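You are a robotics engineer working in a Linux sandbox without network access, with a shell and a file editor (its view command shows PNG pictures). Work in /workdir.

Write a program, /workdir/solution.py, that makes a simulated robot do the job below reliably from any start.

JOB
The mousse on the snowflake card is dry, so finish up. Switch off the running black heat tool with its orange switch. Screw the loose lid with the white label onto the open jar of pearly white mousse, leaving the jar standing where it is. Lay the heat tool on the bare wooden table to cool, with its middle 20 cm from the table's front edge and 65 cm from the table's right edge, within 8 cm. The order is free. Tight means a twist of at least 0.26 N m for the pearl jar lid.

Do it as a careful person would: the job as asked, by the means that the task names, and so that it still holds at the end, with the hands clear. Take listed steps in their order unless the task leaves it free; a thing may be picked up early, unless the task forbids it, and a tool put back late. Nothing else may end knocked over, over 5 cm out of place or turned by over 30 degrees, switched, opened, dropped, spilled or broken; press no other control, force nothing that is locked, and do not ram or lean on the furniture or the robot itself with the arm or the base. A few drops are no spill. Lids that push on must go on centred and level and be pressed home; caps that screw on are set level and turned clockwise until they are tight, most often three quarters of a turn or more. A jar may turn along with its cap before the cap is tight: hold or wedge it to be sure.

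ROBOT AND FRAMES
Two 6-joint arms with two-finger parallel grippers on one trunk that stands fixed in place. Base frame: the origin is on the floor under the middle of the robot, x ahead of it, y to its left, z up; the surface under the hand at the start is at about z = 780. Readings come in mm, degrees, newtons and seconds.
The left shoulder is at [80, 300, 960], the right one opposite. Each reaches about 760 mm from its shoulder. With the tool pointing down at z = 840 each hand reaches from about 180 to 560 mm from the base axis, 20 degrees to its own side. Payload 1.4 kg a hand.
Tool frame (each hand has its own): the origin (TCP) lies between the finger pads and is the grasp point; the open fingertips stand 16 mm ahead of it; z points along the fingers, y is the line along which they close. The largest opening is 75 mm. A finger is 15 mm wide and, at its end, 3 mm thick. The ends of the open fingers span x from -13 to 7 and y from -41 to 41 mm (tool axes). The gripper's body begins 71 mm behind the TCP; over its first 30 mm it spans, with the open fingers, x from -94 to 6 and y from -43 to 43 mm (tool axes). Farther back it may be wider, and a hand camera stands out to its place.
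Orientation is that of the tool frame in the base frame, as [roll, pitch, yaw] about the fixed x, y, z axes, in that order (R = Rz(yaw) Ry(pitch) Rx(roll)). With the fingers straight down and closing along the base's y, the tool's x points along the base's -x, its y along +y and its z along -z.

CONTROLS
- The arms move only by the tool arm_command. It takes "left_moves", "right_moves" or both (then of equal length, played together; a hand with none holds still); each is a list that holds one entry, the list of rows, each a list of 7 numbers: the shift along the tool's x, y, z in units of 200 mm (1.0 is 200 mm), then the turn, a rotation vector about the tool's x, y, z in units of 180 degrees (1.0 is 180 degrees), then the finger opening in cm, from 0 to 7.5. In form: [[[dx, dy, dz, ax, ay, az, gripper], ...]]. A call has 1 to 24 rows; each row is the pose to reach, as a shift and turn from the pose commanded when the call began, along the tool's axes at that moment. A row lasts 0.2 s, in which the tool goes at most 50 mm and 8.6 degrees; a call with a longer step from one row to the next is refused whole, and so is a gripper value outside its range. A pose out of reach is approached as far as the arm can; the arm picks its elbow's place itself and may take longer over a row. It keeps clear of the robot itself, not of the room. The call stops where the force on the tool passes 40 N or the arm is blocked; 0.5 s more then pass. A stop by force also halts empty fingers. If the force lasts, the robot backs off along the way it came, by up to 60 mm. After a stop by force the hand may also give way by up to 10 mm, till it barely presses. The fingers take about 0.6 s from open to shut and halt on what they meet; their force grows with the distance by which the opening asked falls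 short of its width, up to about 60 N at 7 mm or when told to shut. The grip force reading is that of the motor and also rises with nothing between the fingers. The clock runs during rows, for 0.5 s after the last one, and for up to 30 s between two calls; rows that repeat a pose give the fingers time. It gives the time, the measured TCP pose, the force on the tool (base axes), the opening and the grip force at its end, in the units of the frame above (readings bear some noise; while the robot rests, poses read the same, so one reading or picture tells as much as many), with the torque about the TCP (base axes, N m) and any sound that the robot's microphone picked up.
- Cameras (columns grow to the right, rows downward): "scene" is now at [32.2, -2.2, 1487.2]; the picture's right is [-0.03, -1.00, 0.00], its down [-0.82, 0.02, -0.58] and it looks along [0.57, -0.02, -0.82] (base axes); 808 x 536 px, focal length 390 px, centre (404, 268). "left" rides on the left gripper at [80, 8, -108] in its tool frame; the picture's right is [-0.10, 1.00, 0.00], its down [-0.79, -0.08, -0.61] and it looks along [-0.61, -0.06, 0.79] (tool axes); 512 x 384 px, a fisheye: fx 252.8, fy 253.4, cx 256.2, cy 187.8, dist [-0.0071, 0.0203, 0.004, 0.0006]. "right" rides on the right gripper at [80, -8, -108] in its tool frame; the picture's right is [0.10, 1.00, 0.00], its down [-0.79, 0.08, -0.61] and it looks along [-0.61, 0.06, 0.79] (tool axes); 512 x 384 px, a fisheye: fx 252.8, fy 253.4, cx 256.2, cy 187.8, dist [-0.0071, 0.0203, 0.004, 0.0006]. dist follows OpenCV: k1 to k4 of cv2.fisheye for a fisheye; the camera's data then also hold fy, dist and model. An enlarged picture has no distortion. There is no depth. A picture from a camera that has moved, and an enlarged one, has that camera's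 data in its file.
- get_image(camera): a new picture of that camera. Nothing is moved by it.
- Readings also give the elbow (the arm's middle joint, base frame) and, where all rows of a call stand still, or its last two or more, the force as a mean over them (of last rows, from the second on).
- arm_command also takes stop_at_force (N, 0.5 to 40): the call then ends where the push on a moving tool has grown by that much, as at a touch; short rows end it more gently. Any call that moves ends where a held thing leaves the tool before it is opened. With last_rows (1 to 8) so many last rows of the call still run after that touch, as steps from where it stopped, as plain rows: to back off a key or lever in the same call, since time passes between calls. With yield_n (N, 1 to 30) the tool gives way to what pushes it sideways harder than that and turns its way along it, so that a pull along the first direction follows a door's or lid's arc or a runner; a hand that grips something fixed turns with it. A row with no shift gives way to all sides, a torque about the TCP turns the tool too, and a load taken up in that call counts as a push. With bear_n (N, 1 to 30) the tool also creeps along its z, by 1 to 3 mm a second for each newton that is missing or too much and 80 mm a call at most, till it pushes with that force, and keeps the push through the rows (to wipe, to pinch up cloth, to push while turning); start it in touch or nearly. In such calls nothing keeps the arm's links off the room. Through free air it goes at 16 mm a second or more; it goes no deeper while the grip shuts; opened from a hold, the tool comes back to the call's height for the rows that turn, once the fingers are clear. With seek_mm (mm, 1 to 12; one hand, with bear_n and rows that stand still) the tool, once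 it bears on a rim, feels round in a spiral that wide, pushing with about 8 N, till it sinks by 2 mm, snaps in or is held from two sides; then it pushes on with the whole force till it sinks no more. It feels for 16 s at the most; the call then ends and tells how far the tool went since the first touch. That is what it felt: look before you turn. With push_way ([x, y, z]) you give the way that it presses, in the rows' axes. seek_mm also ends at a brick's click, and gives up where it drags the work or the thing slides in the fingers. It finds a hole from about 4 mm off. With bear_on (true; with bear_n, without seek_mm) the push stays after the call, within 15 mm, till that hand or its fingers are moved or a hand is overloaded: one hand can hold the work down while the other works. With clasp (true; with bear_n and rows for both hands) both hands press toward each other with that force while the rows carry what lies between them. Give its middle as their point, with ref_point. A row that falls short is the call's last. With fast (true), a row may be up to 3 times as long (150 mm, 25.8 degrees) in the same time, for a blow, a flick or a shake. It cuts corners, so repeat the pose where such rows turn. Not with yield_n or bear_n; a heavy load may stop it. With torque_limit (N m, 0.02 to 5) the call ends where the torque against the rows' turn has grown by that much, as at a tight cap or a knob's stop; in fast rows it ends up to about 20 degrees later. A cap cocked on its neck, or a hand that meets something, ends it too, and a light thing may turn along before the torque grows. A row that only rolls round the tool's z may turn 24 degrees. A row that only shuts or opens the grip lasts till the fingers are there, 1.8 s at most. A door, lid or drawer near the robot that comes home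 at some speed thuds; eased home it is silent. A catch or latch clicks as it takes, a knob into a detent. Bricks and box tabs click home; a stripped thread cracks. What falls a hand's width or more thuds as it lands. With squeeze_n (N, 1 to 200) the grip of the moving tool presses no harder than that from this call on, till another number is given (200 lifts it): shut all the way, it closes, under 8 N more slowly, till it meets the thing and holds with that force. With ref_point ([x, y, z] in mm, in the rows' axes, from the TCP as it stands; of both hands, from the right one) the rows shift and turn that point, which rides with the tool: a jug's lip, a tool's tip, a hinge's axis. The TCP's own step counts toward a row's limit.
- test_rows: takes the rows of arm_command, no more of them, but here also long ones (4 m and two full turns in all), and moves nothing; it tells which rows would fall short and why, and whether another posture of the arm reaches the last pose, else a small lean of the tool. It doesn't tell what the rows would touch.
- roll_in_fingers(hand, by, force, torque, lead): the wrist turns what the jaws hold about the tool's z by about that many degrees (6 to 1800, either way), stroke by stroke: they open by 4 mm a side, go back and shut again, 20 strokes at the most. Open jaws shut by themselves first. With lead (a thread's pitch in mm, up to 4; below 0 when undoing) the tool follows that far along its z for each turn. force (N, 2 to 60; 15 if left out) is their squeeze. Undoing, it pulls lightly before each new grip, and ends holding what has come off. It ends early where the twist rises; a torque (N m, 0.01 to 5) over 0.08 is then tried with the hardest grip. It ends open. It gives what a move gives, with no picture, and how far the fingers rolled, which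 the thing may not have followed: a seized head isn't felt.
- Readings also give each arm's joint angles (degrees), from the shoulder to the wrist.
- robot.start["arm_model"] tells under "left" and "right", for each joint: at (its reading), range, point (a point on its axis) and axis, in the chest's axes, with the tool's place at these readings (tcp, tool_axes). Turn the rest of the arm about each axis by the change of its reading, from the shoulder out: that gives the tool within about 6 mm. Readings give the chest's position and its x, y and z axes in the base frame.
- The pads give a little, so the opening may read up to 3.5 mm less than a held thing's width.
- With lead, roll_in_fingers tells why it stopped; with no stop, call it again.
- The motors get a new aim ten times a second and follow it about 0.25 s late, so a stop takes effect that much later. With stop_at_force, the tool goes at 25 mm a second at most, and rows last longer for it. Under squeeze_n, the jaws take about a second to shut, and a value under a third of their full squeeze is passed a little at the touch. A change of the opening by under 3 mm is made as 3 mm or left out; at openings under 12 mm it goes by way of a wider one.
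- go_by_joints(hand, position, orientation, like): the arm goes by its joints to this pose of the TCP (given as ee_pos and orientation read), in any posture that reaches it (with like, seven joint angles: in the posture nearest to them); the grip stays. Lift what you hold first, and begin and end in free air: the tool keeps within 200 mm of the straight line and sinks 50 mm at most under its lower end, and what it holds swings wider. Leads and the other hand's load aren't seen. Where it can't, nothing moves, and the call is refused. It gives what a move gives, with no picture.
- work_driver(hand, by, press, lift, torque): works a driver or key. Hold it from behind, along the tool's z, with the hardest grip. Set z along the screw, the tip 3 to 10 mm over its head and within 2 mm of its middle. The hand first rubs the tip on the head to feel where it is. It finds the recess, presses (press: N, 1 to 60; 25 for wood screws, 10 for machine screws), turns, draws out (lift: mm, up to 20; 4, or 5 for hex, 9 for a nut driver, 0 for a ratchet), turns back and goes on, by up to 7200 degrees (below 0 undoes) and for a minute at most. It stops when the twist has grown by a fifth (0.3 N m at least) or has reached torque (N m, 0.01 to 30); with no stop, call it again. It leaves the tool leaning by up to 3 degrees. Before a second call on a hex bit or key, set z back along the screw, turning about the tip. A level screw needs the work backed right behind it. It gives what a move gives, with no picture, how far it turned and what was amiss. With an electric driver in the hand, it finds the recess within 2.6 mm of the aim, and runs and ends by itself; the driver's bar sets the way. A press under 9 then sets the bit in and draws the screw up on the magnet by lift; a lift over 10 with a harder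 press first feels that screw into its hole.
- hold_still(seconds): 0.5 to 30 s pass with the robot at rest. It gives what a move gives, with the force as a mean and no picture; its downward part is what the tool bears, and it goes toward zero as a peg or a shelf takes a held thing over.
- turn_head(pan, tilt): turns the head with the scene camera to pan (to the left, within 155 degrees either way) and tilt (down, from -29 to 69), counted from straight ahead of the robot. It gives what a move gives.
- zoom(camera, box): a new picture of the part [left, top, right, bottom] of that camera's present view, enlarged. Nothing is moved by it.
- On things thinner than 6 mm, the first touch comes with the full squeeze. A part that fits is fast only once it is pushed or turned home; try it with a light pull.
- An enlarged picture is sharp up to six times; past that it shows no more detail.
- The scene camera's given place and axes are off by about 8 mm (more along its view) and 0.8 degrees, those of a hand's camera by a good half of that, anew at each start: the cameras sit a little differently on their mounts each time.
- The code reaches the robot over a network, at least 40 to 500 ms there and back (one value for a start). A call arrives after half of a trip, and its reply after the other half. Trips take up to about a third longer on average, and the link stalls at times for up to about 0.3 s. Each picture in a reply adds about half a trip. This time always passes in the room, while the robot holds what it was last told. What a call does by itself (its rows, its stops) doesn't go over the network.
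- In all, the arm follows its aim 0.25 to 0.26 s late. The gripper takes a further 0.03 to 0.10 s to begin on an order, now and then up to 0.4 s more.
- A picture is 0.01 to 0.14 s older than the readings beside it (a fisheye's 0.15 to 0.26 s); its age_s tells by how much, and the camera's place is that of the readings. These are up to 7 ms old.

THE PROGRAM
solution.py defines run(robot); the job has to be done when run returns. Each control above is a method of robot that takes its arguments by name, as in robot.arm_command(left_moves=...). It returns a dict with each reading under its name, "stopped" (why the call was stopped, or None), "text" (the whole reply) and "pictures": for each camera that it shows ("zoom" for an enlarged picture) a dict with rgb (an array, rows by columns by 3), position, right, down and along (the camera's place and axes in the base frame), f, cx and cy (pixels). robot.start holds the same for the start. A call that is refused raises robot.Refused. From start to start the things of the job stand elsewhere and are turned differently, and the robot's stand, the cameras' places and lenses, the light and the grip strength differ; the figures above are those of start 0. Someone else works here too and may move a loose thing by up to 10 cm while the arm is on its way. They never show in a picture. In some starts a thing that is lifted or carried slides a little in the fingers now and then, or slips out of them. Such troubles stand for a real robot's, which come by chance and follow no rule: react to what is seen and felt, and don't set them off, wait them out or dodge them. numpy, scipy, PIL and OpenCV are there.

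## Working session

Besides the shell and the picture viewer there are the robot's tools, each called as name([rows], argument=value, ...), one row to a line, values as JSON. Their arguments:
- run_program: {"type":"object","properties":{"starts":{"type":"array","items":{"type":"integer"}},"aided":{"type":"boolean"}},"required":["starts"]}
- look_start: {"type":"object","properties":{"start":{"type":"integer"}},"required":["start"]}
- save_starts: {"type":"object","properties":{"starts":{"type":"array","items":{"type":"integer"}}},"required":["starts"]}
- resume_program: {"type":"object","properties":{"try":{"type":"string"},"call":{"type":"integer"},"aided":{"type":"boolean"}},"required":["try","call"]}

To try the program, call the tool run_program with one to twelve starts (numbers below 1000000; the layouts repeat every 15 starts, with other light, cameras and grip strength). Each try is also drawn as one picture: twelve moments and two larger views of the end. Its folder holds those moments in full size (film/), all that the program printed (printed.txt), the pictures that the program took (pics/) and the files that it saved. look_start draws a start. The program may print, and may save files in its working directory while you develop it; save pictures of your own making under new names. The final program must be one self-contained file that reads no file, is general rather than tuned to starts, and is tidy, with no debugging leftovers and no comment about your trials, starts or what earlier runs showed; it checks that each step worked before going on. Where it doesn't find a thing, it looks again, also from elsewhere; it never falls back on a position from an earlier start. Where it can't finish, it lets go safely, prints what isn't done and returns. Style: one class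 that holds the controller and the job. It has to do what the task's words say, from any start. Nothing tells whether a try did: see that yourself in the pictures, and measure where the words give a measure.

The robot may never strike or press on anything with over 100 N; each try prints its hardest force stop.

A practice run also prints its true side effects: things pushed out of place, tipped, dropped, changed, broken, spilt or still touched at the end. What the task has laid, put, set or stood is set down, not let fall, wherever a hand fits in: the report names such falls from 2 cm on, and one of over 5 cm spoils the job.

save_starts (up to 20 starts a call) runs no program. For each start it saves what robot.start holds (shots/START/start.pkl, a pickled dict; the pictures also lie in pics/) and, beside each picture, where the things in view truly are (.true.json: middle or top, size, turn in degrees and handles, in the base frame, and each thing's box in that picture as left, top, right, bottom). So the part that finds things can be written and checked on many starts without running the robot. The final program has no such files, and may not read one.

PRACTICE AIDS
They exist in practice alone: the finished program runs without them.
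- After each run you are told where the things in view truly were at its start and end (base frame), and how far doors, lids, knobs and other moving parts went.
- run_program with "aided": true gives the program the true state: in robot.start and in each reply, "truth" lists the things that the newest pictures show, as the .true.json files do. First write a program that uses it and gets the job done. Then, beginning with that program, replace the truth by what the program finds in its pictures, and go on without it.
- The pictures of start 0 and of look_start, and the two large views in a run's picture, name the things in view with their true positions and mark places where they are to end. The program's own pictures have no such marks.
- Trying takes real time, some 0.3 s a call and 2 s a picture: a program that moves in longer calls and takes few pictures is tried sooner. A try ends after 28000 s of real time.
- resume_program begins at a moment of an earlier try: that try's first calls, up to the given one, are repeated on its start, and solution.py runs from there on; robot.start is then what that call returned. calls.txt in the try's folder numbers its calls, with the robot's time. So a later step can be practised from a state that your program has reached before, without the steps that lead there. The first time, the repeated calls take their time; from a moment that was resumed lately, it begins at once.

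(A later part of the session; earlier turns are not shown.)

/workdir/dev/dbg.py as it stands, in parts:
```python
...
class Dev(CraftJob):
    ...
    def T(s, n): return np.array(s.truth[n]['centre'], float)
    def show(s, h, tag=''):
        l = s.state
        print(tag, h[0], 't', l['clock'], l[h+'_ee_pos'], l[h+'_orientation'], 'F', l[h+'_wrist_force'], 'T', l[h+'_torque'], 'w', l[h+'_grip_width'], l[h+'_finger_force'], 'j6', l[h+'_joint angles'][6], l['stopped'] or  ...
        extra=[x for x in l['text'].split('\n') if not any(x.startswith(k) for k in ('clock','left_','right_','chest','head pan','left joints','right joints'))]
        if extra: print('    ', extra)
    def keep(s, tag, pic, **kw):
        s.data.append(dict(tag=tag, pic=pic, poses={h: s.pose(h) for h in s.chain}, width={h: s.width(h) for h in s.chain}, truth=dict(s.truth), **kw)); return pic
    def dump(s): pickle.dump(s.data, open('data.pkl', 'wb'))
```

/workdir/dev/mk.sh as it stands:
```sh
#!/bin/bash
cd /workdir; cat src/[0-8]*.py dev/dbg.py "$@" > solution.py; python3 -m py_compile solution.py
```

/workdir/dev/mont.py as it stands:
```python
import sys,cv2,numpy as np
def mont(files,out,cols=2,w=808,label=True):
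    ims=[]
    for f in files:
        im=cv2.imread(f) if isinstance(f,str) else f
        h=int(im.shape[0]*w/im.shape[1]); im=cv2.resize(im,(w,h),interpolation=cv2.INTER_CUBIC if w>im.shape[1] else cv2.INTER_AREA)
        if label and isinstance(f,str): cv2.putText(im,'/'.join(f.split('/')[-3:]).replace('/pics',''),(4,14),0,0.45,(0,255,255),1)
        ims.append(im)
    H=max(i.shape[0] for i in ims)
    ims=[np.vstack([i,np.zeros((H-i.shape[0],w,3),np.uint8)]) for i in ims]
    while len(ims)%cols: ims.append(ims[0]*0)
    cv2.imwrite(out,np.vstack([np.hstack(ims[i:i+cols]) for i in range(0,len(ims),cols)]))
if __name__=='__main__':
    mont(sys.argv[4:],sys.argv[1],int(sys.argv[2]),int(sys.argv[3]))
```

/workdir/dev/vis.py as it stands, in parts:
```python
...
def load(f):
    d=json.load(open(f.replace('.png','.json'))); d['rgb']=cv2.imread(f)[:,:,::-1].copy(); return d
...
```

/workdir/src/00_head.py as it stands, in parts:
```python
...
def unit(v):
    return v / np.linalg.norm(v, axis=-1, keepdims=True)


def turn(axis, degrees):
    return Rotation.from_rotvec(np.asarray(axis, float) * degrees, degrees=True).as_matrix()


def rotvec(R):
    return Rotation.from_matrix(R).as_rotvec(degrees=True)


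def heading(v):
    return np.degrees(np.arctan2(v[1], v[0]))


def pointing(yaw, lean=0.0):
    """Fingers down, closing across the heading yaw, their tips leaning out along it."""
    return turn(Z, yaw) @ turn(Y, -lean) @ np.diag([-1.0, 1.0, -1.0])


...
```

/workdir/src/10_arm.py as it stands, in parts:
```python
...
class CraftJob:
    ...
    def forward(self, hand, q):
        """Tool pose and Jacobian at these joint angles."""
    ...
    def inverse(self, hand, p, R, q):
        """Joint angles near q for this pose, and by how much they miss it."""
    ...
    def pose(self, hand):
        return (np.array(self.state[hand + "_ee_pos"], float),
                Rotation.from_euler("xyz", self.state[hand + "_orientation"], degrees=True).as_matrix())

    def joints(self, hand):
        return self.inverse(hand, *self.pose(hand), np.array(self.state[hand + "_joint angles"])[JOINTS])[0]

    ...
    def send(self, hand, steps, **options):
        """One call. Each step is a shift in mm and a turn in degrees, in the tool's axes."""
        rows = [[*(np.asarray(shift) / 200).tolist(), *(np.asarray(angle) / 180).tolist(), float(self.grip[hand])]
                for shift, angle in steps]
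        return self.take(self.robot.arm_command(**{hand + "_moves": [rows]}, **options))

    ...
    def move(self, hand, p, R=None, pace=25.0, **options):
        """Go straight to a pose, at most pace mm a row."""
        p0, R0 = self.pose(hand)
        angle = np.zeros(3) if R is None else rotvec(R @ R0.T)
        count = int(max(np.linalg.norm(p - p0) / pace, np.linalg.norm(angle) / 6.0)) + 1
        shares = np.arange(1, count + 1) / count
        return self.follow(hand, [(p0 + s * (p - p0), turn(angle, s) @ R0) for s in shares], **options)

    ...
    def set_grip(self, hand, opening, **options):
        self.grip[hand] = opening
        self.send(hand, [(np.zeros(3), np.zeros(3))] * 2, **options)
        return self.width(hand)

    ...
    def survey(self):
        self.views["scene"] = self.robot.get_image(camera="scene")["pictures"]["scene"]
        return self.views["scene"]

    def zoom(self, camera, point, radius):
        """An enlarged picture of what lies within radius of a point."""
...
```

run_program(starts=[2,5,8], aided=true)

```text
start 2: the program ran to its end; ended at 44 s after 43 calls; force stops 0; side effects: none; picture: runs/004_start2/film.png
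truly, at the start (base frame, mm): heat tool switch middle [617.0, -153.0, 841.0], turned to 14.0 degrees (shut 0.0, open 14.0); pearl mousse jar middle [420.0, -60.0, 795.0], turned 141.0 degrees; heat tool middle [641.0, -128.0, 813.0], turned 45.0 degrees; craft table middle [702.0, -50.0, 390.0], turned -90.0 degrees; craft spatula middle [400.0, 354.0, 786.0], turned -90.0 degrees; pearl jar lid middle [440.0, 110.0, 787.0], turned -90.0 degrees; plain teal card middle [595.0, 335.0, 780.0], its own corners [[536.0, 401.0, 780.0], [546.0, 261.0, 780.0], [654.0, 269.0, 780.0], [644.0, 409.0, 780.0]], 100% lying open; heat tool cord middle [655.0, -459.0, 788.0]; right tape strip middle [683.0, -182.0, 789.0], turned -90.0 degrees; wire stand middle [682.0, -152.0, 813.0], turned to 0.0 degrees (shut 0.0, open 65.0); white card middle [730.0, 340.0, 780.0], its own corners [[682.0, 414.0, 780.0], [670.0, 275.0, 780.0], [778.0, 266.0, 780.0], [790.0, 405.0, 780.0]], 100% lying open; snowflake stencil middle [677.0, -107.0, 787.0], turned -84.0 degrees; left tape strip middle [643.0, -46.0, 789.0], turned -90.0 degrees; glass craft mat middle [733.0, -59.0, 783.0], turned -90.0 degrees; heat tool plug middle [680.0, -625.0, 828.0], turned -90.0 degrees; far tape strip middle [763.0, -85.0, 789.0], turned -90.0 degrees
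truly, at the end (base frame, mm): heat tool switch middle [617.0, -153.0, 841.0], turned to 14.0 degrees (shut 0.0, open 14.0); pearl mousse jar middle [420.0, -60.0, 795.0], turned 141.0 degrees; heat tool middle [641.0, -128.0, 813.0], turned 45.0 degrees; craft table middle [702.0, -50.0, 390.0], turned -90.0 degrees; wire stand middle [682.0, -152.0, 813.0], turned to 0.0 degrees (shut 0.0, open 65.0); right tape strip middle [683.0, -182.0, 789.0], turned -90.0 degrees; snowflake stencil middle [677.0, -107.0, 787.0], turned -84.0 degrees; craft spatula middle [400.0, 354.0, 786.0], turned -90.0 degrees; left tape strip middle [643.0, -46.0, 789.0], turned -90.0 degrees; glass craft mat middle [733.0, -59.0, 783.0], turned -90.0 degrees; far tape strip middle [763.0, -85.0, 789.0], turned -90.0 degrees; teal snowflake card middle [712.0, -4.0, 787.0], its own corners [[625.0, 12.0, 787.0], [718.0, -93.0, 788.0], [798.0, -21.0, 787.0], [706.0, 84.0, 787.0]], 100% lying open; pearl jar lid middle [440.0, 110.0, 787.0], turned -90.0 degrees; plain teal card middle [595.0, 335.0, 780.0], its own corners [[536.0, 401.0, 780.0], [546.0, 261.0, 780.0], [654.0, 269.0, 780.0], [644.0, 409.0, 780.0]], 100% lying open; heat tool cord middle [655.0, -459.0, 788.0]; white card middle [730.0, 340.0, 780.0], its own corners [[682.0, 414.0, 780.0], [670.0, 275.0, 780.0], [778.0, 266.0, 780.0], [790.0, 405.0, 780.0]], 100% lying open
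truly, parts that move: heat tool switch turns from 0 (shut) to 14 (open) degrees: 14 at the start, 14 to 14 on the way, 14 at the end; wire stand turns from 0 (shut) to 65 (open) degrees: 0 at the start, 0 to 0 on the way, 0 at the end
lid 70 0 [ 0.4 -1.3  0.4] [-0.2 -0.2 -0. ]
lid 70 1 [ 1.7 -0.1  0.5] [-0.2 -0.2 -0.1]
lid 70 2 [-3.   1.2 -2.2] [ 0.6  0.5 -0.1]
lid 50 0 [-1.2  1.  -1.1] [ 0.2  0.1 -0. ]
lid 50 1 [-1.9  0.8 -1. ] [0.3 0.3 0.3]
lid 50 2 [ 2.4 -1.3 -0.4] [-0.1 -0.4 -0. ]
jar 70 0 [-20.   17.   -5.4] [-2.2 -2.2 -0.4]
jar 70 1 [-21.8  20.7  -8. ] [-1.6 -1.4  0.1]
jar 70 2 [-20.5  21.3 -13.8] [-1.1 -1.3 -0.3]
jar 50 0 [-36.   34.5 -18.6] [2.8 3.1 0.1]
jar 50 1 [-22.8  24.6  -0.4] [-0.3 -0.4 -0.2]
jar 50 2 [-17.1  15.8   5.6] [-2.1 -2.1 -0.1]
lean 31
 r t 37.8 [597.4, -174.6, 910.2] [-180.0, 31.0, -135.0] F [-9.4, -1.6, -2.8] T [0.02, -0.03, 0.05] w 75.1 0.0 j6 -30.7 
 r t 43.8 [606.0, -164.3, 874.9] [179.9, 30.8, -135.1] F [-4.3, 0.2, -1.9] T [-0.04, -0.02, -0.03] w 0.0 39.1 j6 -29.8

start 5: the program ran to its end; ended at 52 s after 42 calls; force stops 0; side effects: none; picture: runs/004_start5/film.png
truly, at the start (base frame, mm): heat tool switch middle [517.0, -103.0, 841.0], turned to 14.0 degrees (shut 0.0, open 14.0); pearl mousse jar middle [348.0, 41.0, 795.0], turned -45.0 degrees; heat tool middle [541.0, -78.0, 813.0], turned 45.0 degrees; craft table middle [602.0, 0.0, 390.0], turned -90.0 degrees; plain teal card middle [495.0, 385.0, 780.0], its own corners [[436.0, 451.0, 780.0], [446.0, 311.0, 780.0], [554.0, 319.0, 780.0], [544.0, 459.0, 780.0]], 100% lying open; pearl jar lid middle [340.0, 160.0, 787.0], turned -90.0 degrees; craft spatula middle [300.0, 404.0, 786.0], turned -90.0 degrees; heat tool cord middle [555.0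, -409.0, 788.0]; right tape strip middle [583.0, -132.0, 789.0], turned -90.0 degrees; white card middle [630.0, 390.0, 780.0], its own corners [[582.0, 464.0, 780.0], [570.0, 325.0, 780.0], [678.0, 316.0, 780.0], [690.0, 455.0, 780.0]], 100% lying open; wire stand middle [582.0, -102.0, 813.0], turned to 0.0 degrees (shut 0.0, open 65.0); snowflake stencil middle [577.0, -57.0, 787.0], turned -84.0 degrees; heat tool plug middle [580.0, -575.0, 828.0], turned -90.0 degrees; left tape strip middle [543.0, 4.0, 789.0], turned -90.0 degrees; teal snowflake card middle [612.0, 46.0, 787.0], its own corners [[525.0, 62.0, 787.0], [618.0, -43.0, 788.0], [698.0, 29.0, 787.0], [606.0, 134.0, 787.0]], 100% lying open; brown gift tag middle [750.0, 370.0, 781.0], turned -82.0 degrees
truly, at the end (base frame, mm): heat tool switch middle [517.0, -103.0, 841.0], turned to 14.0 degrees (shut 0.0, open 14.0); pearl mousse jar middle [348.0, 41.0, 795.0], turned -45.0 degrees; heat tool middle [541.0, -78.0, 813.0], turned 45.0 degrees; craft table middle [602.0, 0.0, 390.0], turned -90.0 degrees; wire stand middle [582.0, -102.0, 813.0], turned to 0.0 degrees (shut 0.0, open 65.0); right tape strip middle [583.0, -132.0, 789.0], turned -90.0 degrees; snowflake stencil middle [577.0, -57.0, 787.0], turned -84.0 degrees; left tape strip middle [543.0, 4.0, 789.0], turned -90.0 degrees; plain teal card middle [495.0, 385.0, 780.0], its own corners [[436.0, 451.0, 780.0], [446.0, 311.0, 780.0], [554.0, 319.0, 780.0], [544.0, 459.0, 780.0]], 100% lying open; pearl jar lid middle [340.0, 160.0, 787.0], turned -90.0 degrees; glass craft mat middle [633.0, -9.0, 783.0], turned -90.0 degrees; craft spatula middle [300.0, 404.0, 786.0], turned -90.0 degrees; far tape strip middle [663.0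, -35.0, 789.0], turned -90.0 degrees; teal snowflake card middle [612.0, 46.0, 787.0], its own corners [[525.0, 62.0, 787.0], [618.0, -43.0, 788.0], [698.0, 29.0, 787.0], [606.0, 134.0, 787.0]], 100% lying open; white card middle [630.0, 390.0, 780.0], its own corners [[582.0, 464.0, 780.0], [570.0, 325.0, 780.0], [678.0, 316.0, 780.0], [690.0, 455.0, 780.0]], 100% lying open; heat tool cord middle [555.0, -409.0, 788.0]
truly, parts that move: heat tool switch turns from 0 (shut) to 14 (open) degrees: 14 at the start, 14 to 14 on the way, 14 at the end; wire stand turns from 0 (shut) to 65 (open) degrees: 0 at the start, 0 to 0 on the way, 0 at the end
lid 70 0 [-0.8 -1.5 -0.8] [-0.3  0.4 -0.1]
lid 70 1 [-0.7  0.3 -0.5] [-0.2  0.1  0.2]
lid 70 2 [-0.6  0.  -0.3] [ 0.3  0.2 -0.3]
lid 50 0 [-1.4  1.2 -2.1] [0.1 0.2 0.2]
lid 50 1 [-0.4 -1.2 -0.1] [ 0.  -0.  -0.2]
lid 50 2 [-0.7  0.4  0.3] [ 0.1  0.2 -0.1]
jar 70 0 [-1.6 -0.3 -0.6] [ 0.1  0.2 -0.3]
jar 70 1 [ 0.8  0.  -0.8] [-0.1 -0.1  0.1]
jar 70 2 [ 0.7 -2.2  3.4] [-0.2 -0.2 -0.1]
jar 50 0 [ 1.2 -0.2  0.9] [-0.1 -0.4 -0.1]
jar 50 1 [ 0.1  0.4 -2. ] [0.3 0.4 0.1]
jar 50 2 [ 0.2 -1.5 -2. ] [ 0.1  0.1 -0. ]
lean 15
 r t 44.0 [495.0, -123.9, 910.6] [179.7, 15.3, -134.8] F [-6.5, -2.8, -0.7] T [0.07, -0.05, 0.03] w 75.0 0.1 j6 -22.6 
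 r t 50.8 [506.7, -114.7, 876.0] [-179.9, 15.2, -135.0] F [4.5, 1.8, -0.4] T [-0.07, 0.0, -0.01] w 0.0 31.3 j6 -21.7

start 8: the program ran to its end; ended at 40 s after 44 calls; force stops 0; side effects: none; picture: runs/004_start8/film.png
truly, at the start (base frame, mm): heat tool switch middle [617.0, -53.0, 841.0], turned to 14.0 degrees (shut 0.0, open 14.0); pearl mousse jar middle [477.0, 96.0, 795.0], turned -6.0 degrees; heat tool middle [641.0, -28.0, 813.0], turned 45.0 degrees; craft table middle [702.0, 50.0, 390.0], turned -90.0 degrees; pearl jar lid middle [440.0, 210.0, 787.0], turned -90.0 degrees; craft spatula middle [400.0, 454.0, 786.0], turned -90.0 degrees; plain teal card middle [595.0, 435.0, 780.0], its own corners [[536.0, 501.0, 780.0], [546.0, 361.0, 780.0], [654.0, 369.0, 780.0], [644.0, 509.0, 780.0]], 100% lying open; heat tool cord middle [655.0, -359.0, 788.0]; left tape strip middle [643.0, 54.0, 789.0], turned -90.0 degrees; heat tool plug middle [680.0, -525.0, 828.0], turned -90.0 degrees; right tape strip middle [683.0, -82.0, 789.0], turned -90.0 degrees; white card middle [730.0, 440.0, 780.0], its own corners [[682.0, 514.0, 780.0], [670.0, 375.0, 780.0], [778.0, 366.0, 780.0], [790.0, 505.0, 780.0]], 100% lying open; wire stand middle [682.0, -52.0, 813.0], turned to 0.0 degrees (shut 0.0, open 65.0); teal snowflake card middle [712.0, 96.0, 787.0], its own corners [[625.0, 112.0, 787.0], [718.0, 7.0, 788.0], [798.0, 79.0, 787.0], [706.0, 184.0, 787.0]], 100% lying open; snowflake stencil middle [677.0, -7.0, 787.0], turned -84.0 degrees; glass craft mat middle [733.0, 41.0, 783.0], turned -90.0 degrees
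truly, at the end (base frame, mm): heat tool switch middle [617.0, -53.0, 841.0], turned to 14.0 degrees (shut 0.0, open 14.0); pearl mousse jar middle [477.0, 96.0, 795.0], turned -6.0 degrees; heat tool middle [641.0, -28.0, 813.0], turned 45.0 degrees; craft table middle [702.0, 50.0, 390.0], turned -90.0 degrees; wire stand middle [682.0, -52.0, 813.0], turned to 0.0 degrees (shut 0.0, open 65.0); right tape strip middle [683.0, -82.0, 789.0], turned -90.0 degrees; snowflake stencil middle [677.0, -7.0, 787.0], turned -84.0 degrees; pearl jar lid middle [440.0, 210.0, 787.0], turned -90.0 degrees; left tape strip middle [643.0, 54.0, 789.0], turned -90.0 degrees; glass craft mat middle [733.0, 41.0, 783.0], turned -90.0 degrees; far tape strip middle [763.0, 15.0, 789.0], turned -90.0 degrees; teal snowflake card middle [712.0, 96.0, 787.0], its own corners [[625.0, 112.0, 787.0], [718.0, 7.0, 788.0], [798.0, 79.0, 787.0], [706.0, 184.0, 787.0]], 100% lying open; craft spatula middle [400.0, 454.0, 786.0], turned -90.0 degrees; plain teal card middle [595.0, 435.0, 780.0], its own corners [[536.0, 501.0, 780.0], [546.0, 361.0, 780.0], [654.0, 369.0, 780.0], [644.0, 509.0, 780.0]], 100% lying open; heat tool cord middle [655.0, -359.0, 788.0]; sponge middle [960.0, -10.0, 796.0]
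truly, parts that move: heat tool switch turns from 0 (shut) to 14 (open) degrees: 14 at the start, 14 to 14 on the way, 14 at the end; wire stand turns from 0 (shut) to 65 (open) degrees: 0 at the start, 0 to 0 on the way, 0 at the end
lid 70 0 [-1.2  1.  -0.2] [ 0.1 -0.2  0.1]
lid 70 1 [ 0.3 -0.7 -0.2] [ 0.1  0.4 -0.4]
lid 70 2 [ 1.  -0.6 -0.4] [-0.1  0.2  0.2]
lid 50 0 [0.1 0.  1.1] [ 0.1 -0.1 -0.1]
lid 50 1 [-0.9  0.  -2.3] [-0.   0.3  0. ]
lid 50 2 [-0.3 -0.2  0.1] [0.1 0.3 0. ]
jar 70 0 [ 1.4 -3.5  5.6] [-0.4 -0.8 -0.3]
jar 70 1 [-2.8  0.6 -6.8] [ 0.5  1.  -0.2]
jar 70 2 [-1.7  0.5 -4. ] [ 0.4  0.6 -0. ]
jar 50 0 [ 1.2 -0.8  0.1] [-0.2 -0.2 -0.1]
jar 50 1 [-2.5  1.8  0.2] [0.3 0.6 0.2]
jar 50 2 [ 1.7 -1.7  2.6] [-0.1 -0.5 -0.3]
lean 39
 r t 34.2 [595.5, -74.6, 912.7] [-179.9, 39.2, -134.9] F [-3.8, -1.6, 0.1] T [0.04, -0.03, 0.03] w 75.0 0.0 j6 -20.0 
 r t 39.8 [606.3, -64.1, 878.0] [179.6, 39.1, -135.5] F [-1.7, -0.8, 1.3] T [-0.07, -0.04, -0.03] w 0.0 45.5 j6 -19.1
```

```bash
cd /workdir; cat > dev/show.py <<'E'
import sys,pickle,cv2,numpy as np
sys.path.insert(0,'/workdir/dev')
from mont import mont
out,cols,w=sys.argv[1],int(sys.argv[2]),int(sys.argv[3]); tags=sys.argv[4].split(','); ims=[]
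for r in sys.argv[5:]:
    for e in pickle.load(open(f'/workdir/runs/{r}/data.pkl','rb')):
        if e['tag'] in tags:
            im=np.ascontiguousarray(e['pic']['rgb'][:,:,::-1]); print(r,e['tag'],im.shape,e['pic']['f'])
            cv2.putText(im,r+' '+e['tag'],(4,20),0,0.7,(0,255,255),2); ims.append(im)
mont(ims,out,cols,w)
E
python3 dev/show.py /tmp/m.png 4 400 left_tips,right_tips,jar50,r_tool,r_sw,r_sw2 004_start5 004_start8
```

```text
004_start5 left_tips (512, 512, 3) 611.7
004_start5 right_tips (512, 512, 3) 618.0
004_start5 jar50 (512, 512, 3) 668.2
004_start5 r_tool (512, 512, 3) 442.4
004_start5 r_sw (512, 512, 3) 1090.8
004_start5 r_sw2 (512, 512, 3) 916.1
004_start8 left_tips (512, 512, 3) 621.8
004_start8 right_tips (512, 512, 3) 618.0
004_start8 jar50 (512, 512, 3) 680.3
004_start8 r_tool (512, 512, 3) 390.2
004_start8 r_sw (512, 512, 3) 933.9
004_start8 r_sw2 (512, 512, 3) 837.3
```

View /tmp/m.png

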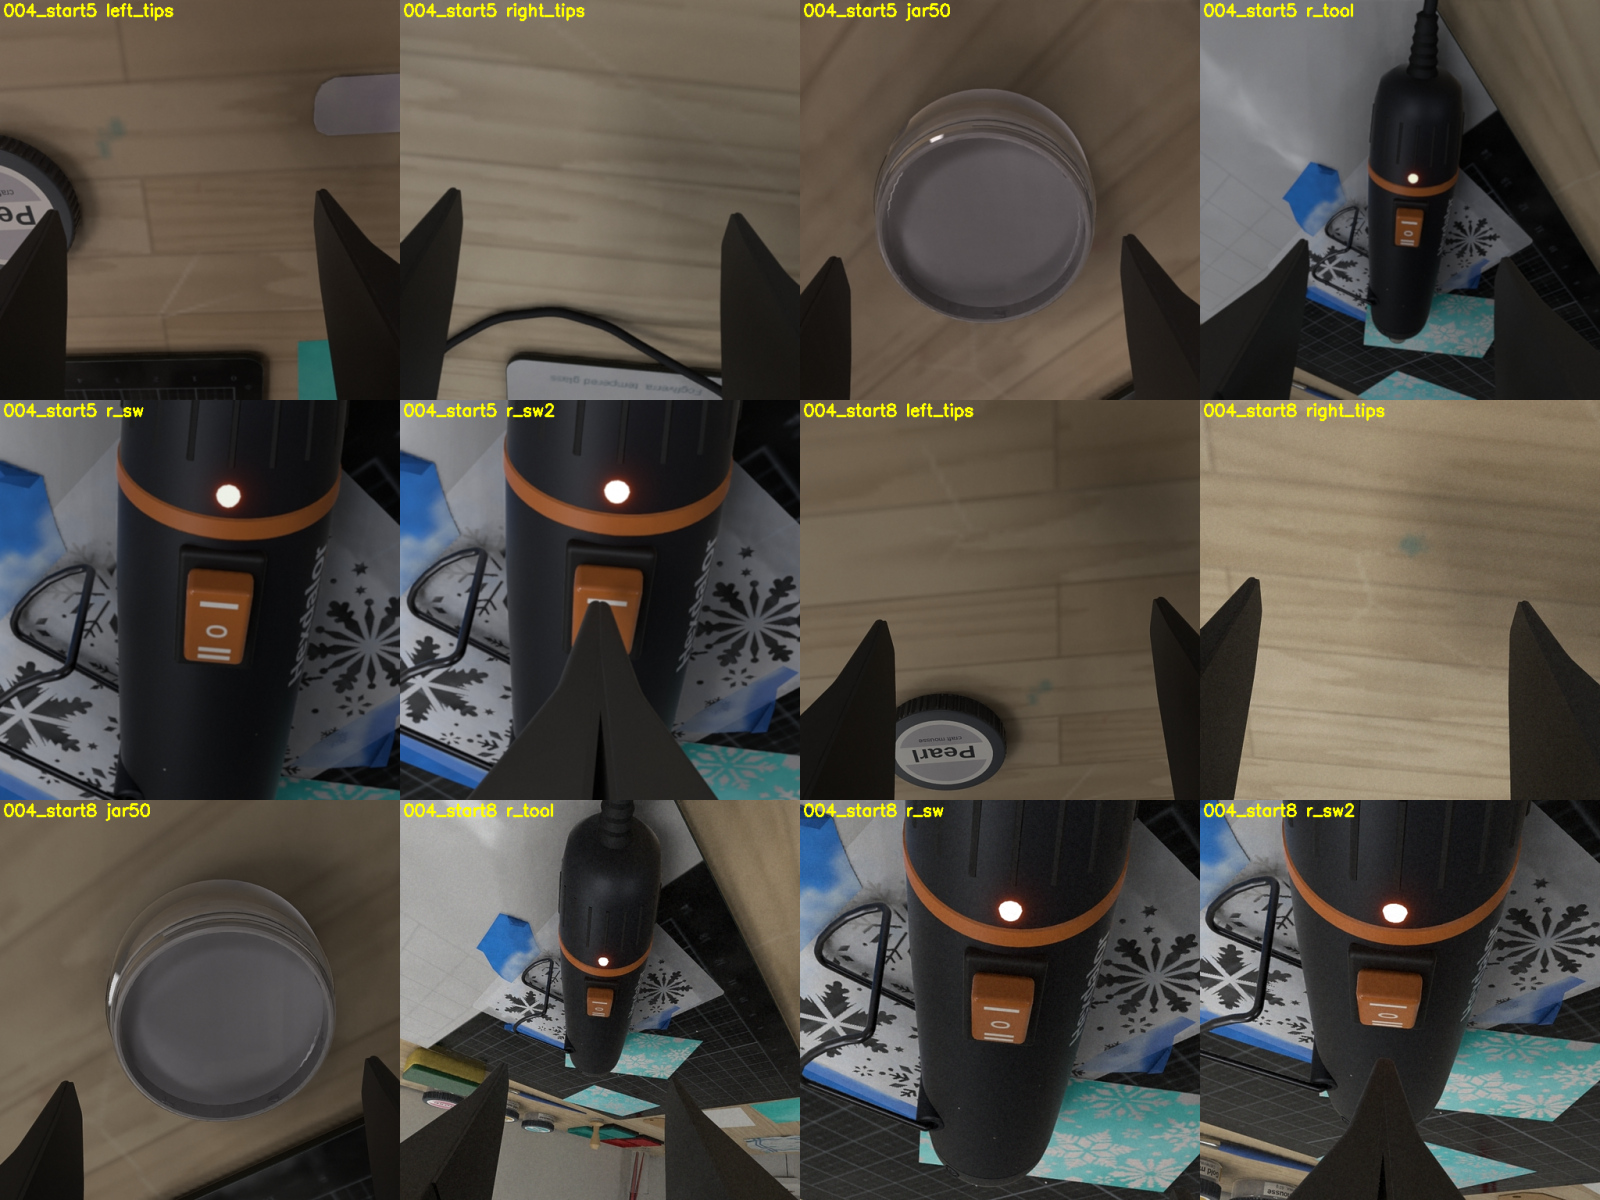

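```bash
cd /workdir; cat > dev/e4.py <<'E'
def run(robot):
    j = Dev(robot); h='left'
    def jsend(seq, base, **kw):
        p0,R0,_ = j.forward(h, base)
        st=[]
        for q in seq:
            p1,R1,_=j.forward(h,q); st.append(((p1-p0)@R0, rotvec(R0.T@R1)))
        j.send(h, st, **kw); return seq[-1]
    rng=np.random.default_rng(0)
    P0=np.array([400.,100,850]); R=pointing(heading(P0-[60,300,0]),12)
    qc=j.joints(h); qt=j.inverse(h,P0,R,qc)[0]
    qc=jsend([qc+(qt-qc)*k/16 for k in range(1,17)], qc)
    np.set_printoptions(precision=2)
    W=np.array([.25,.9,.6,.5,.4,.5])
    print('ramp'); 
    for k in list(np.arange(0,2.1,.25))+list(np.arange(1.75,-2.1,-.25)):
        qc=jsend([qt+k*W]*2,qc); print(k,(j.joints(h)-qt), qc-j.joints(h))
    for name,amps,rep in (('A',np.linspace(1.5,.3,24),1),('B',np.linspace(1.4,.4,12),2),('C',np.linspace(2.5,.3,24),1)):
        for t in range(7):
            P=P0+rng.uniform(-5,5,3); qt=j.inverse(h,P,R,qc)[0]
            qc=jsend([qt+W*a*(-1)**k for k,a in enumerate(amps) for _ in range(rep)][:23]+[qt],qc)
            print(name, j.pose(h)[0]-P, j.joints(h)-qt)
    eye=np.array(j.views['scene']['position'])
    best=None
    for P in ([380,150,950],[400,100,950],[420,200,1000],[450,150,1000]):
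        P=np.array(P,float); y=unit(P-eye)
        for sg in (1,-1):
            for a in range(0,360,10):
                z=turn(y,a)@unit(np.cross(y,Z)); Rr=np.array([np.cross(sg*y,z),sg*y,z]).T
                q,m=j.inverse(h,P,Rr,j.chain[h]['at']); rg=j.chain[h]['range']
                mg=min((q-rg[:,0]).min(),(rg[:,1]-q).min())
                if m<.1 and (best is None or mg>best[0]): best=(mg,q,P,Rr)
    print(best); qt=best[1]
    j.move(h,P0+[0,0,70]); qc=j.joints(h); q0=qc.copy()
    qc=jsend([q0+(qt-q0)*k/48 for k in range(1,25)], qc); qc=jsend([q0+(qt-q0)*k/48 for k in range(25,49)], qc)
    j.set_grip(h,0); j.show(h); j.survey(); p,R=j.pose(h)
    j.keep('side', j.zoom('scene', p, 40)); j.keep('side2', j.zoom('scene', p+R@[0,0,-50], 130))
    j.dump()
E
dev/mk.sh dev/e4.py
```

```text
(no output)
```

run_program(starts=[0], aided=true)

```text
start 0: the program crashed; ended at 107 s after 41 calls; force stops 0; side effects: none; picture: runs/005_start0/film.png
truly, at the start (base frame, mm): heat tool switch middle [567.0, -103.0, 841.0], turned to 14.0 degrees (shut 0.0, open 14.0); pearl mousse jar middle [322.0, 6.0, 795.0], turned 79.0 degrees; heat tool middle [591.0, -78.0, 813.0], turned 45.0 degrees; craft table middle [652.0, 0.0, 390.0], turned -90.0 degrees; pearl jar lid middle [390.0, 160.0, 787.0], turned -90.0 degrees; craft spatula middle [350.0, 404.0, 786.0], turned -90.0 degrees; plain teal card middle [545.0, 385.0, 780.0], its own corners [[486.0, 451.0, 780.0], [496.0, 311.0, 780.0], [604.0, 319.0, 780.0], [594.0, 459.0, 780.0]], 100% lying open; heat tool cord middle [605.0, -409.0, 788.0]; right tape strip middle [633.0, -132.0, 789.0], turned -90.0 degrees; wire stand middle [632.0, -102.0, 813.0], turned to 0.0 degrees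 (shut 0.0, open 65.0); white card middle [680.0, 390.0, 780.0], its own corners [[632.0, 464.0, 780.0], [620.0, 325.0, 780.0], [728.0, 316.0, 780.0], [740.0, 455.0, 780.0]], 100% lying open; snowflake stencil middle [627.0, -57.0, 787.0], turned -84.0 degrees; left tape strip middle [593.0, 4.0, 789.0], turned -90.0 degrees; heat tool plug middle [630.0, -575.0, 828.0], turned -90.0 degrees; teal snowflake card middle [662.0, 46.0, 787.0], its own corners [[575.0, 62.0, 787.0], [668.0, -43.0, 788.0], [748.0, 29.0, 787.0], [656.0, 134.0, 787.0]], 100% lying open; far tape strip middle [713.0, -35.0, 789.0], turned -90.0 degrees
truly, at the end (base frame, mm): heat tool switch middle [567.0, -103.0, 841.0], turned to 14.0 degrees (shut 0.0, open 14.0); pearl mousse jar middle [322.0, 6.0, 795.0], turned 79.0 degrees; heat tool middle [591.0, -78.0, 813.0], turned 45.0 degrees; craft table middle [652.0, 0.0, 390.0], turned -90.0 degrees; pearl jar lid middle [390.0, 160.0, 787.0], turned -90.0 degrees; left tape strip middle [593.0, 4.0, 789.0], turned -90.0 degrees; heat tool cord middle [605.0, -409.0, 788.0]; teal snowflake card middle [662.0, 46.0, 787.0], its own corners [[575.0, 62.0, 787.0], [668.0, -43.0, 788.0], [748.0, 29.0, 787.0], [656.0, 134.0, 787.0]], 100% lying open; snowflake stencil middle [627.0, -57.0, 787.0], turned -84.0 degrees; right tape strip middle [633.0, -132.0, 789.0], turned -90.0 degrees; glass craft mat middle [683.0, -9.0, 783.0], turned -90.0 degrees; wire stand middle [632.0, -102.0, 813.0], turned to 0.0 degrees (shut 0.0, open 65.0); plain teal card middle [545.0, 385.0, 780.0], its own corners [[486.0, 451.0, 780.0], [496.0, 311.0, 780.0], [604.0, 319.0, 780.0], [594.0, 459.0, 780.0]], 100% lying open; craft spatula middle [350.0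, 404.0, 786.0], turned -90.0 degrees; far tape strip middle [713.0, -35.0, 789.0], turned -90.0 degrees; heat tool plug middle [630.0, -575.0, 828.0], turned -90.0 degrees
truly, parts that move: heat tool switch turns from 0 (shut) to 14 (open) degrees: 14 at the start, 14 to 14 on the way, 14 at the end; wire stand turns from 0 (shut) to 65 (open) degrees: 0 at the start, 0 to 0 on the way, 0 at the end
 0.15 -0.14  0.27  0.34] [-0.08 -0.89 -0.15  0.14 -0.27 -0.34]
-0.25 [-0.    0.58  0.32 -0.3  -0.01 -0.04] [-0.06 -0.81 -0.47  0.18 -0.09 -0.09]
-0.5 [-0.08  0.12  0.   -0.52 -0.   -0.02] [-0.04 -0.57 -0.3   0.27 -0.2  -0.23]
-0.75 [-0.06  0.13 -0.39 -0.14  0.    0.01] [-0.13 -0.81 -0.06 -0.23 -0.3  -0.38]
-1.0 [-0.12  0.05 -0.44 -0.31 -0.2  -0.45] [-0.13 -0.95 -0.16 -0.19 -0.2  -0.05]
-1.25 [-0.18 -0.33 -0.48 -0.59 -0.3  -0.4 ] [-0.13 -0.8  -0.27 -0.03 -0.2  -0.22]
-1.5 [-0.39 -0.42 -0.81 -0.47 -0.53 -0.51] [ 0.02 -0.93 -0.09 -0.28 -0.07 -0.24]
-1.75 [-0.4  -0.81 -0.75 -0.93 -0.51 -0.81] [-0.04 -0.77 -0.3   0.06 -0.19 -0.07]
-2.0 [-0.47 -0.86 -1.04 -0.79 -0.61 -0.78] [-0.03 -0.94 -0.16 -0.21 -0.19 -0.22]
A [-0.77 -0.3   0.39] [ 0.1   0.03 -0.16  0.32 -0.03 -0.13]
A [-0.77 -0.83 -1.03] [ 0.16  0.29 -0.21  0.22  0.03  0.12]
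A [-0.67  0.11 -1.84] [ 0.08  0.37 -0.13  0.17  0.11  0.04]
A [-0.55  0.94 -0.53] [-0.04  0.19 -0.19  0.39  0.11  0.03]
A [-1.57 -0.04 -1.7 ] [ 0.12  0.47 -0.35  0.58 -0.03 -0.11]
A [0.54 0.27 0.19] [-0.07 -0.12  0.14 -0.23 -0.04 -0.2 ]
A [-0.5   0.77 -1.78] [-0.06  0.24  0.05  0.01 -0.02 -0.09]
B [ 1.36  0.29 -1.17] [-0.13  0.47 -0.46  0.18 -0.03 -0.17]
B [-0.15  0.86 -1.77] [-0.05  0.28 -0.02  0.04  0.06 -0.18]
B [-0.61  1.24 -0.7 ] [-0.03  0.17 -0.1   0.33  0.19 -0.06]
B [-1.18  0.41 -2.35] [ 0.07  0.38 -0.03  0.16  0.13  0.14]
B [-1.11 -0.95 -0.7 ] [ 0.19  0.22 -0.18  0.26  0.05  0.25]
B [-0.26  0.81  0.26] [-0.12  0.02 -0.11  0.28 -0.11 -0.06]
B [ 0.52 -0.42 -1.92] [-0.03  0.29  0.01 -0.3  -0.09  0.04]
Traceback (most recent call last):
  File "solution.py", line 257, in run
    qc=jsend([qt+W*a*(-1)**k for k,a in enumerate(amps) for _ in range(rep)][:23]+[qt],qc)
  File "solution.py", line 244, in jsend
    j.send(h, st, **kw); return seq[-1]
    ~~~~~~^^^^^^^^^^^^^
  File "solution.py", line 146, in send
    return self.take(self.robot.arm_command(**{hand + "_moves": [rows]}, **options))
                     ~~~~~~~~~~~~~~~~~~~~~~^^^^^^^^^^^^^^^^^^^^^^^^^^^^^^^^^^^^^^^^
Refused: row 2 steps farther than a row can; nothing moved
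```

```bash
cd /workdir; head -50 runs/005_start0/printed.txt
```

```text
ramp
0.0 [-0.17 -0.61 -0.16 -0.03 -0.18  0.09] [ 0.17  0.61  0.16  0.03  0.18 -0.09]
0.25 [-0.03 -0.29 -0.1   0.29  0.03  0.13] [ 0.09  0.52  0.25 -0.17  0.07 -0.01]
0.5 [-0.07 -0.18  0.35  0.03 -0.08  0.09] [ 0.2   0.63 -0.05  0.22  0.28  0.16]
0.75 [0.13 0.24 0.41 0.35 0.14 0.19] [0.06 0.44 0.04 0.03 0.16 0.19]
1.0 [0.1  0.19 0.75 0.05 0.13 0.16] [ 0.15  0.71 -0.15  0.45  0.27  0.34]
1.25 [0.14 0.49 0.7  0.61 0.27 0.4 ] [0.17 0.63 0.05 0.01 0.23 0.22]
1.5 [0.21 1.14 0.68 0.99 0.48 0.47] [ 0.16  0.21  0.22 -0.24  0.12  0.28]
1.75 [0.15 1.15 0.76 0.9  0.37 0.41] [ 0.29  0.43  0.29 -0.02  0.33  0.47]
2.0 [0.26 1.52 0.72 1.38 0.64 0.92] [ 0.24  0.28  0.48 -0.38  0.16  0.08]
1.75 [0.19 1.49 0.7  1.22 0.54 0.95] [ 0.24  0.08  0.35 -0.34  0.16 -0.07]
1.5 [0.21 1.4  0.81 0.8  0.54 0.86] [ 0.17 -0.05  0.09 -0.05  0.06 -0.11]
1.25 [0.16 1.44 0.71 0.65 0.48 0.52] [ 0.15 -0.32  0.04 -0.03  0.02  0.11]
1.0 [0.17 1.44 0.68 0.68 0.49 0.53] [ 0.08 -0.54 -0.08 -0.18 -0.09 -0.03]
0.75 [0.17 1.44 0.59 0.68 0.49 0.53] [ 0.02 -0.76 -0.14 -0.3  -0.19 -0.15]
0.5 [0.08 1.22 0.51 0.17 0.26 0.34] [ 0.04 -0.77 -0.21  0.08 -0.06 -0.09]
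0.25 [0.1  1.23 0.2  0.38 0.26 0.36] [-0.04 -1.   -0.05 -0.25 -0.16 -0.23]
0.0 [ 0.08  0.89  0.15 -0.14  0.27  0.34] [-0.08 -0.89 -0.15  0.14 -0.27 -0.34]
-0.25 [-0.    0.58  0.32 -0.3  -0.01 -0.04] [-0.06 -0.81 -0.47  0.18 -0.09 -0.09]
-0.5 [-0.08  0.12  0.   -0.52 -0.   -0.02] [-0.04 -0.57 -0.3   0.27 -0.2  -0.23]
-0.75 [-0.06  0.13 -0.39 -0.14  0.    0.01] [-0.13 -0.81 -0.06 -0.23 -0.3  -0.38]
-1.0 [-0.12  0.05 -0.44 -0.31 -0.2  -0.45] [-0.13 -0.95 -0.16 -0.19 -0.2  -0.05]
-1.25 [-0.18 -0.33 -0.48 -0.59 -0.3  -0.4 ] [-0.13 -0.8  -0.27 -0.03 -0.2  -0.22]
-1.5 [-0.39 -0.42 -0.81 -0.47 -0.53 -0.51] [ 0.02 -0.93 -0.09 -0.28 -0.07 -0.24]
-1.75 [-0.4  -0.81 -0.75 -0.93 -0.51 -0.81] [-0.04 -0.77 -0.3   0.06 -0.19 -0.07]
-2.0 [-0.47 -0.86 -1.04 -0.79 -0.61 -0.78] [-0.03 -0.94 -0.16 -0.21 -0.19 -0.22]
A [-0.77 -0.3   0.39] [ 0.1   0.03 -0.16  0.32 -0.03 -0.13]
A [-0.77 -0.83 -1.03] [ 0.16  0.29 -0.21  0.22  0.03  0.12]
A [-0.67  0.11 -1.84] [ 0.08  0.37 -0.13  0.17  0.11  0.04]
A [-0.55  0.94 -0.53] [-0.04  0.19 -0.19  0.39  0.11  0.03]
A [-1.57 -0.04 -1.7 ] [ 0.12  0.47 -0.35  0.58 -0.03 -0.11]
A [0.54 0.27 0.19] [-0.07 -0.12  0.14 -0.23 -0.04 -0.2 ]
A [-0.5   0.77 -1.78] [-0.06  0.24  0.05  0.01 -0.02 -0.09]
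B [ 1.36  0.29 -1.17] [-0.13  0.47 -0.46  0.18 -0.03 -0.17]
B [-0.15  0.86 -1.77] [-0.05  0.28 -0.02  0.04  0.06 -0.18]
B [-0.61  1.24 -0.7 ] [-0.03  0.17 -0.1   0.33  0.19 -0.06]
B [-1.18  0.41 -2.35] [ 0.07  0.38 -0.03  0.16  0.13  0.14]
B [-1.11 -0.95 -0.7 ] [ 0.19  0.22 -0.18  0.26  0.05  0.25]
B [-0.26  0.81  0.26] [-0.12  0.02 -0.11  0.28 -0.11 -0.06]
B [ 0.52 -0.42 -1.92] [-0.03  0.29  0.01 -0.3  -0.09  0.04]
Traceback (most recent call last):
  File "solution.py", line 257, in run
    qc=jsend([qt+W*a*(-1)**k for k,a in enumerate(amps) for _ in range(rep)][:23]+[qt],qc)
  File "solution.py", line 244, in jsend
    j.send(h, st, **kw); return seq[-1]
    ~~~~~~^^^^^^^^^^^^^
```

```bash
cd /workdir; python3 - <<'E'
s=open('dev/e4.py').read()
a=s.index("    W=np.array"); b=s.index("    eye=")
s=s[:a]+s[b:]
s=s.replace("    j.dump()","""    j.set_grip(h,7.5); j.move(h,p+[0,0,1]);
    qc=j.joints(h); q0=qc.copy(); qt=j.inverse(h,np.array([300.,60,900]),pointing(-30),j.chain[h]['at'])[0]
    qc=jsend([q0+(qt-q0)*k/48 for k in range(1,25)], qc); qc=jsend([q0+(qt-q0)*k/48 for k in range(25,49)], qc)
    j.move(h,np.array([280.,230,880]),pointing(0))
    for g in (7.5,0):
        j.set_grip(h,g); p,R=j.pose(h)
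        j.keep('tip', j.zoom(h,p+R@[5,g*5,16],20))
    j.dump()""")
open('dev/e4.py','w').write(s)
E
sed -i 's/^DEAD_BAND.*/DEAD_BAND = np.array([0.15, 0.6, 0.3, 0.15, 0.18, 0.25])/' src/00_head.py; dev/mk.sh dev/e4.py
```

```text
(no output)
```

run_program(starts=[0])

```text
start 0: the program ran to its end; ended at 38 s after 17 calls; force stops 0; side effects: none; picture: runs/006_start0/film.png
truly, at the start (base frame, mm): heat tool switch middle [567.0, -103.0, 841.0], turned to 14.0 degrees (shut 0.0, open 14.0); pearl mousse jar middle [322.0, 6.0, 795.0], turned 79.0 degrees; heat tool middle [591.0, -78.0, 813.0], turned 45.0 degrees; craft table middle [652.0, 0.0, 390.0], turned -90.0 degrees; pearl jar lid middle [390.0, 160.0, 787.0], turned -90.0 degrees; craft spatula middle [350.0, 404.0, 786.0], turned -90.0 degrees; plain teal card middle [545.0, 385.0, 780.0], its own corners [[486.0, 451.0, 780.0], [496.0, 311.0, 780.0], [604.0, 319.0, 780.0], [594.0, 459.0, 780.0]], 100% lying open; heat tool cord middle [605.0, -409.0, 788.0]; right tape strip middle [633.0, -132.0, 789.0], turned -90.0 degrees; wire stand middle [632.0, -102.0, 813.0], turned to 0.0 degrees (shut 0.0, open 65.0); white card middle [680.0, 390.0, 780.0], its own corners [[632.0, 464.0, 780.0], [620.0, 325.0, 780.0], [728.0, 316.0, 780.0], [740.0, 455.0, 780.0]], 100% lying open; snowflake stencil middle [627.0, -57.0, 787.0], turned -84.0 degrees; left tape strip middle [593.0, 4.0, 789.0], turned -90.0 degrees; heat tool plug middle [630.0, -575.0, 828.0], turned -90.0 degrees; teal snowflake card middle [662.0, 46.0, 787.0], its own corners [[575.0, 62.0, 787.0], [668.0, -43.0, 788.0], [748.0, 29.0, 787.0], [656.0, 134.0, 787.0]], 100% lying open; far tape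 strip middle [713.0, -35.0, 789.0], turned -90.0 degrees
truly, at the end (base frame, mm): heat tool switch middle [567.0, -103.0, 841.0], turned to 14.0 degrees (shut 0.0, open 14.0); pearl mousse jar middle [322.0, 6.0, 795.0], turned 79.0 degrees; heat tool middle [591.0, -78.0, 813.0], turned 45.0 degrees; craft table middle [652.0, 0.0, 390.0], turned -90.0 degrees; pearl jar lid middle [390.0, 160.0, 787.0], turned -90.0 degrees; craft spatula middle [350.0, 404.0, 786.0], turned -90.0 degrees; heat tool cord middle [605.0, -409.0, 788.0]; right tape strip middle [633.0, -132.0, 789.0], turned -90.0 degrees; wire stand middle [632.0, -102.0, 813.0], turned to 0.0 degrees (shut 0.0, open 65.0); plain teal card middle [545.0, 385.0, 780.0], its own corners [[486.0, 451.0, 780.0], [496.0, 311.0, 780.0], [604.0, 319.0, 780.0], [594.0, 459.0, 780.0]], 100% lying open; snowflake stencil middle [627.0, -57.0, 787.0], turned -84.0 degrees; heat tool plug middle [630.0, -575.0, 828.0], turned -90.0 degrees; left tape strip middle [593.0, 4.0, 789.0], turned -90.0 degrees; far tape strip middle [713.0, -35.0, 789.0], turned -90.0 degrees; glass craft mat middle [683.0, -9.0, 783.0], turned -90.0 degrees; teal snowflake card middle [662.0, 46.0, 787.0], its own corners [[575.0, 62.0, 787.0], [668.0, -43.0, 788.0], [748.0, 29.0, 787.0], [656.0, 134.0, 787.0]], 100% lying open
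truly, parts that move: heat tool switch turns from 0 (shut) to 14 (open) degrees: 14 at the start, 14 to 14 on the way, 14 at the end; wire stand turns from 0 (shut) to 65 (open) degrees: 0 at the start, 0 to 0 on the way, 0 at the end
(np.float64(15.25676893134581), array([ -2.76,  20.26, 128.44, -58.69,  17.26,  47.6 ]), array([ 450.,  150., 1000.]), array([[-0.69,  0.63,  0.34],
       [-0.25,  0.23, -0.94],
       [-0.67, -0.74,  0.  ]]))
 l t 18.9 [449.7, 147.8, 1002.6] [-89.9, 42.4, -159.8] F [1.4, -0.1, -1.5] T [-0.03, -0.03, 0.03] w 0.0 41.9 j6 47.9
```

```bash
cd /workdir; python3 dev/show.py /tmp/m.png 2 640 side,side2,tip $(ls runs | tail -1)
```

```text
006_start0 side (536, 808, 3) 4443.3
006_start0 side2 (536, 808, 3) 1383.0
006_start0 tip (512, 512, 3) 1718.7
006_start0 tip (512, 512, 3) 1827.3
```

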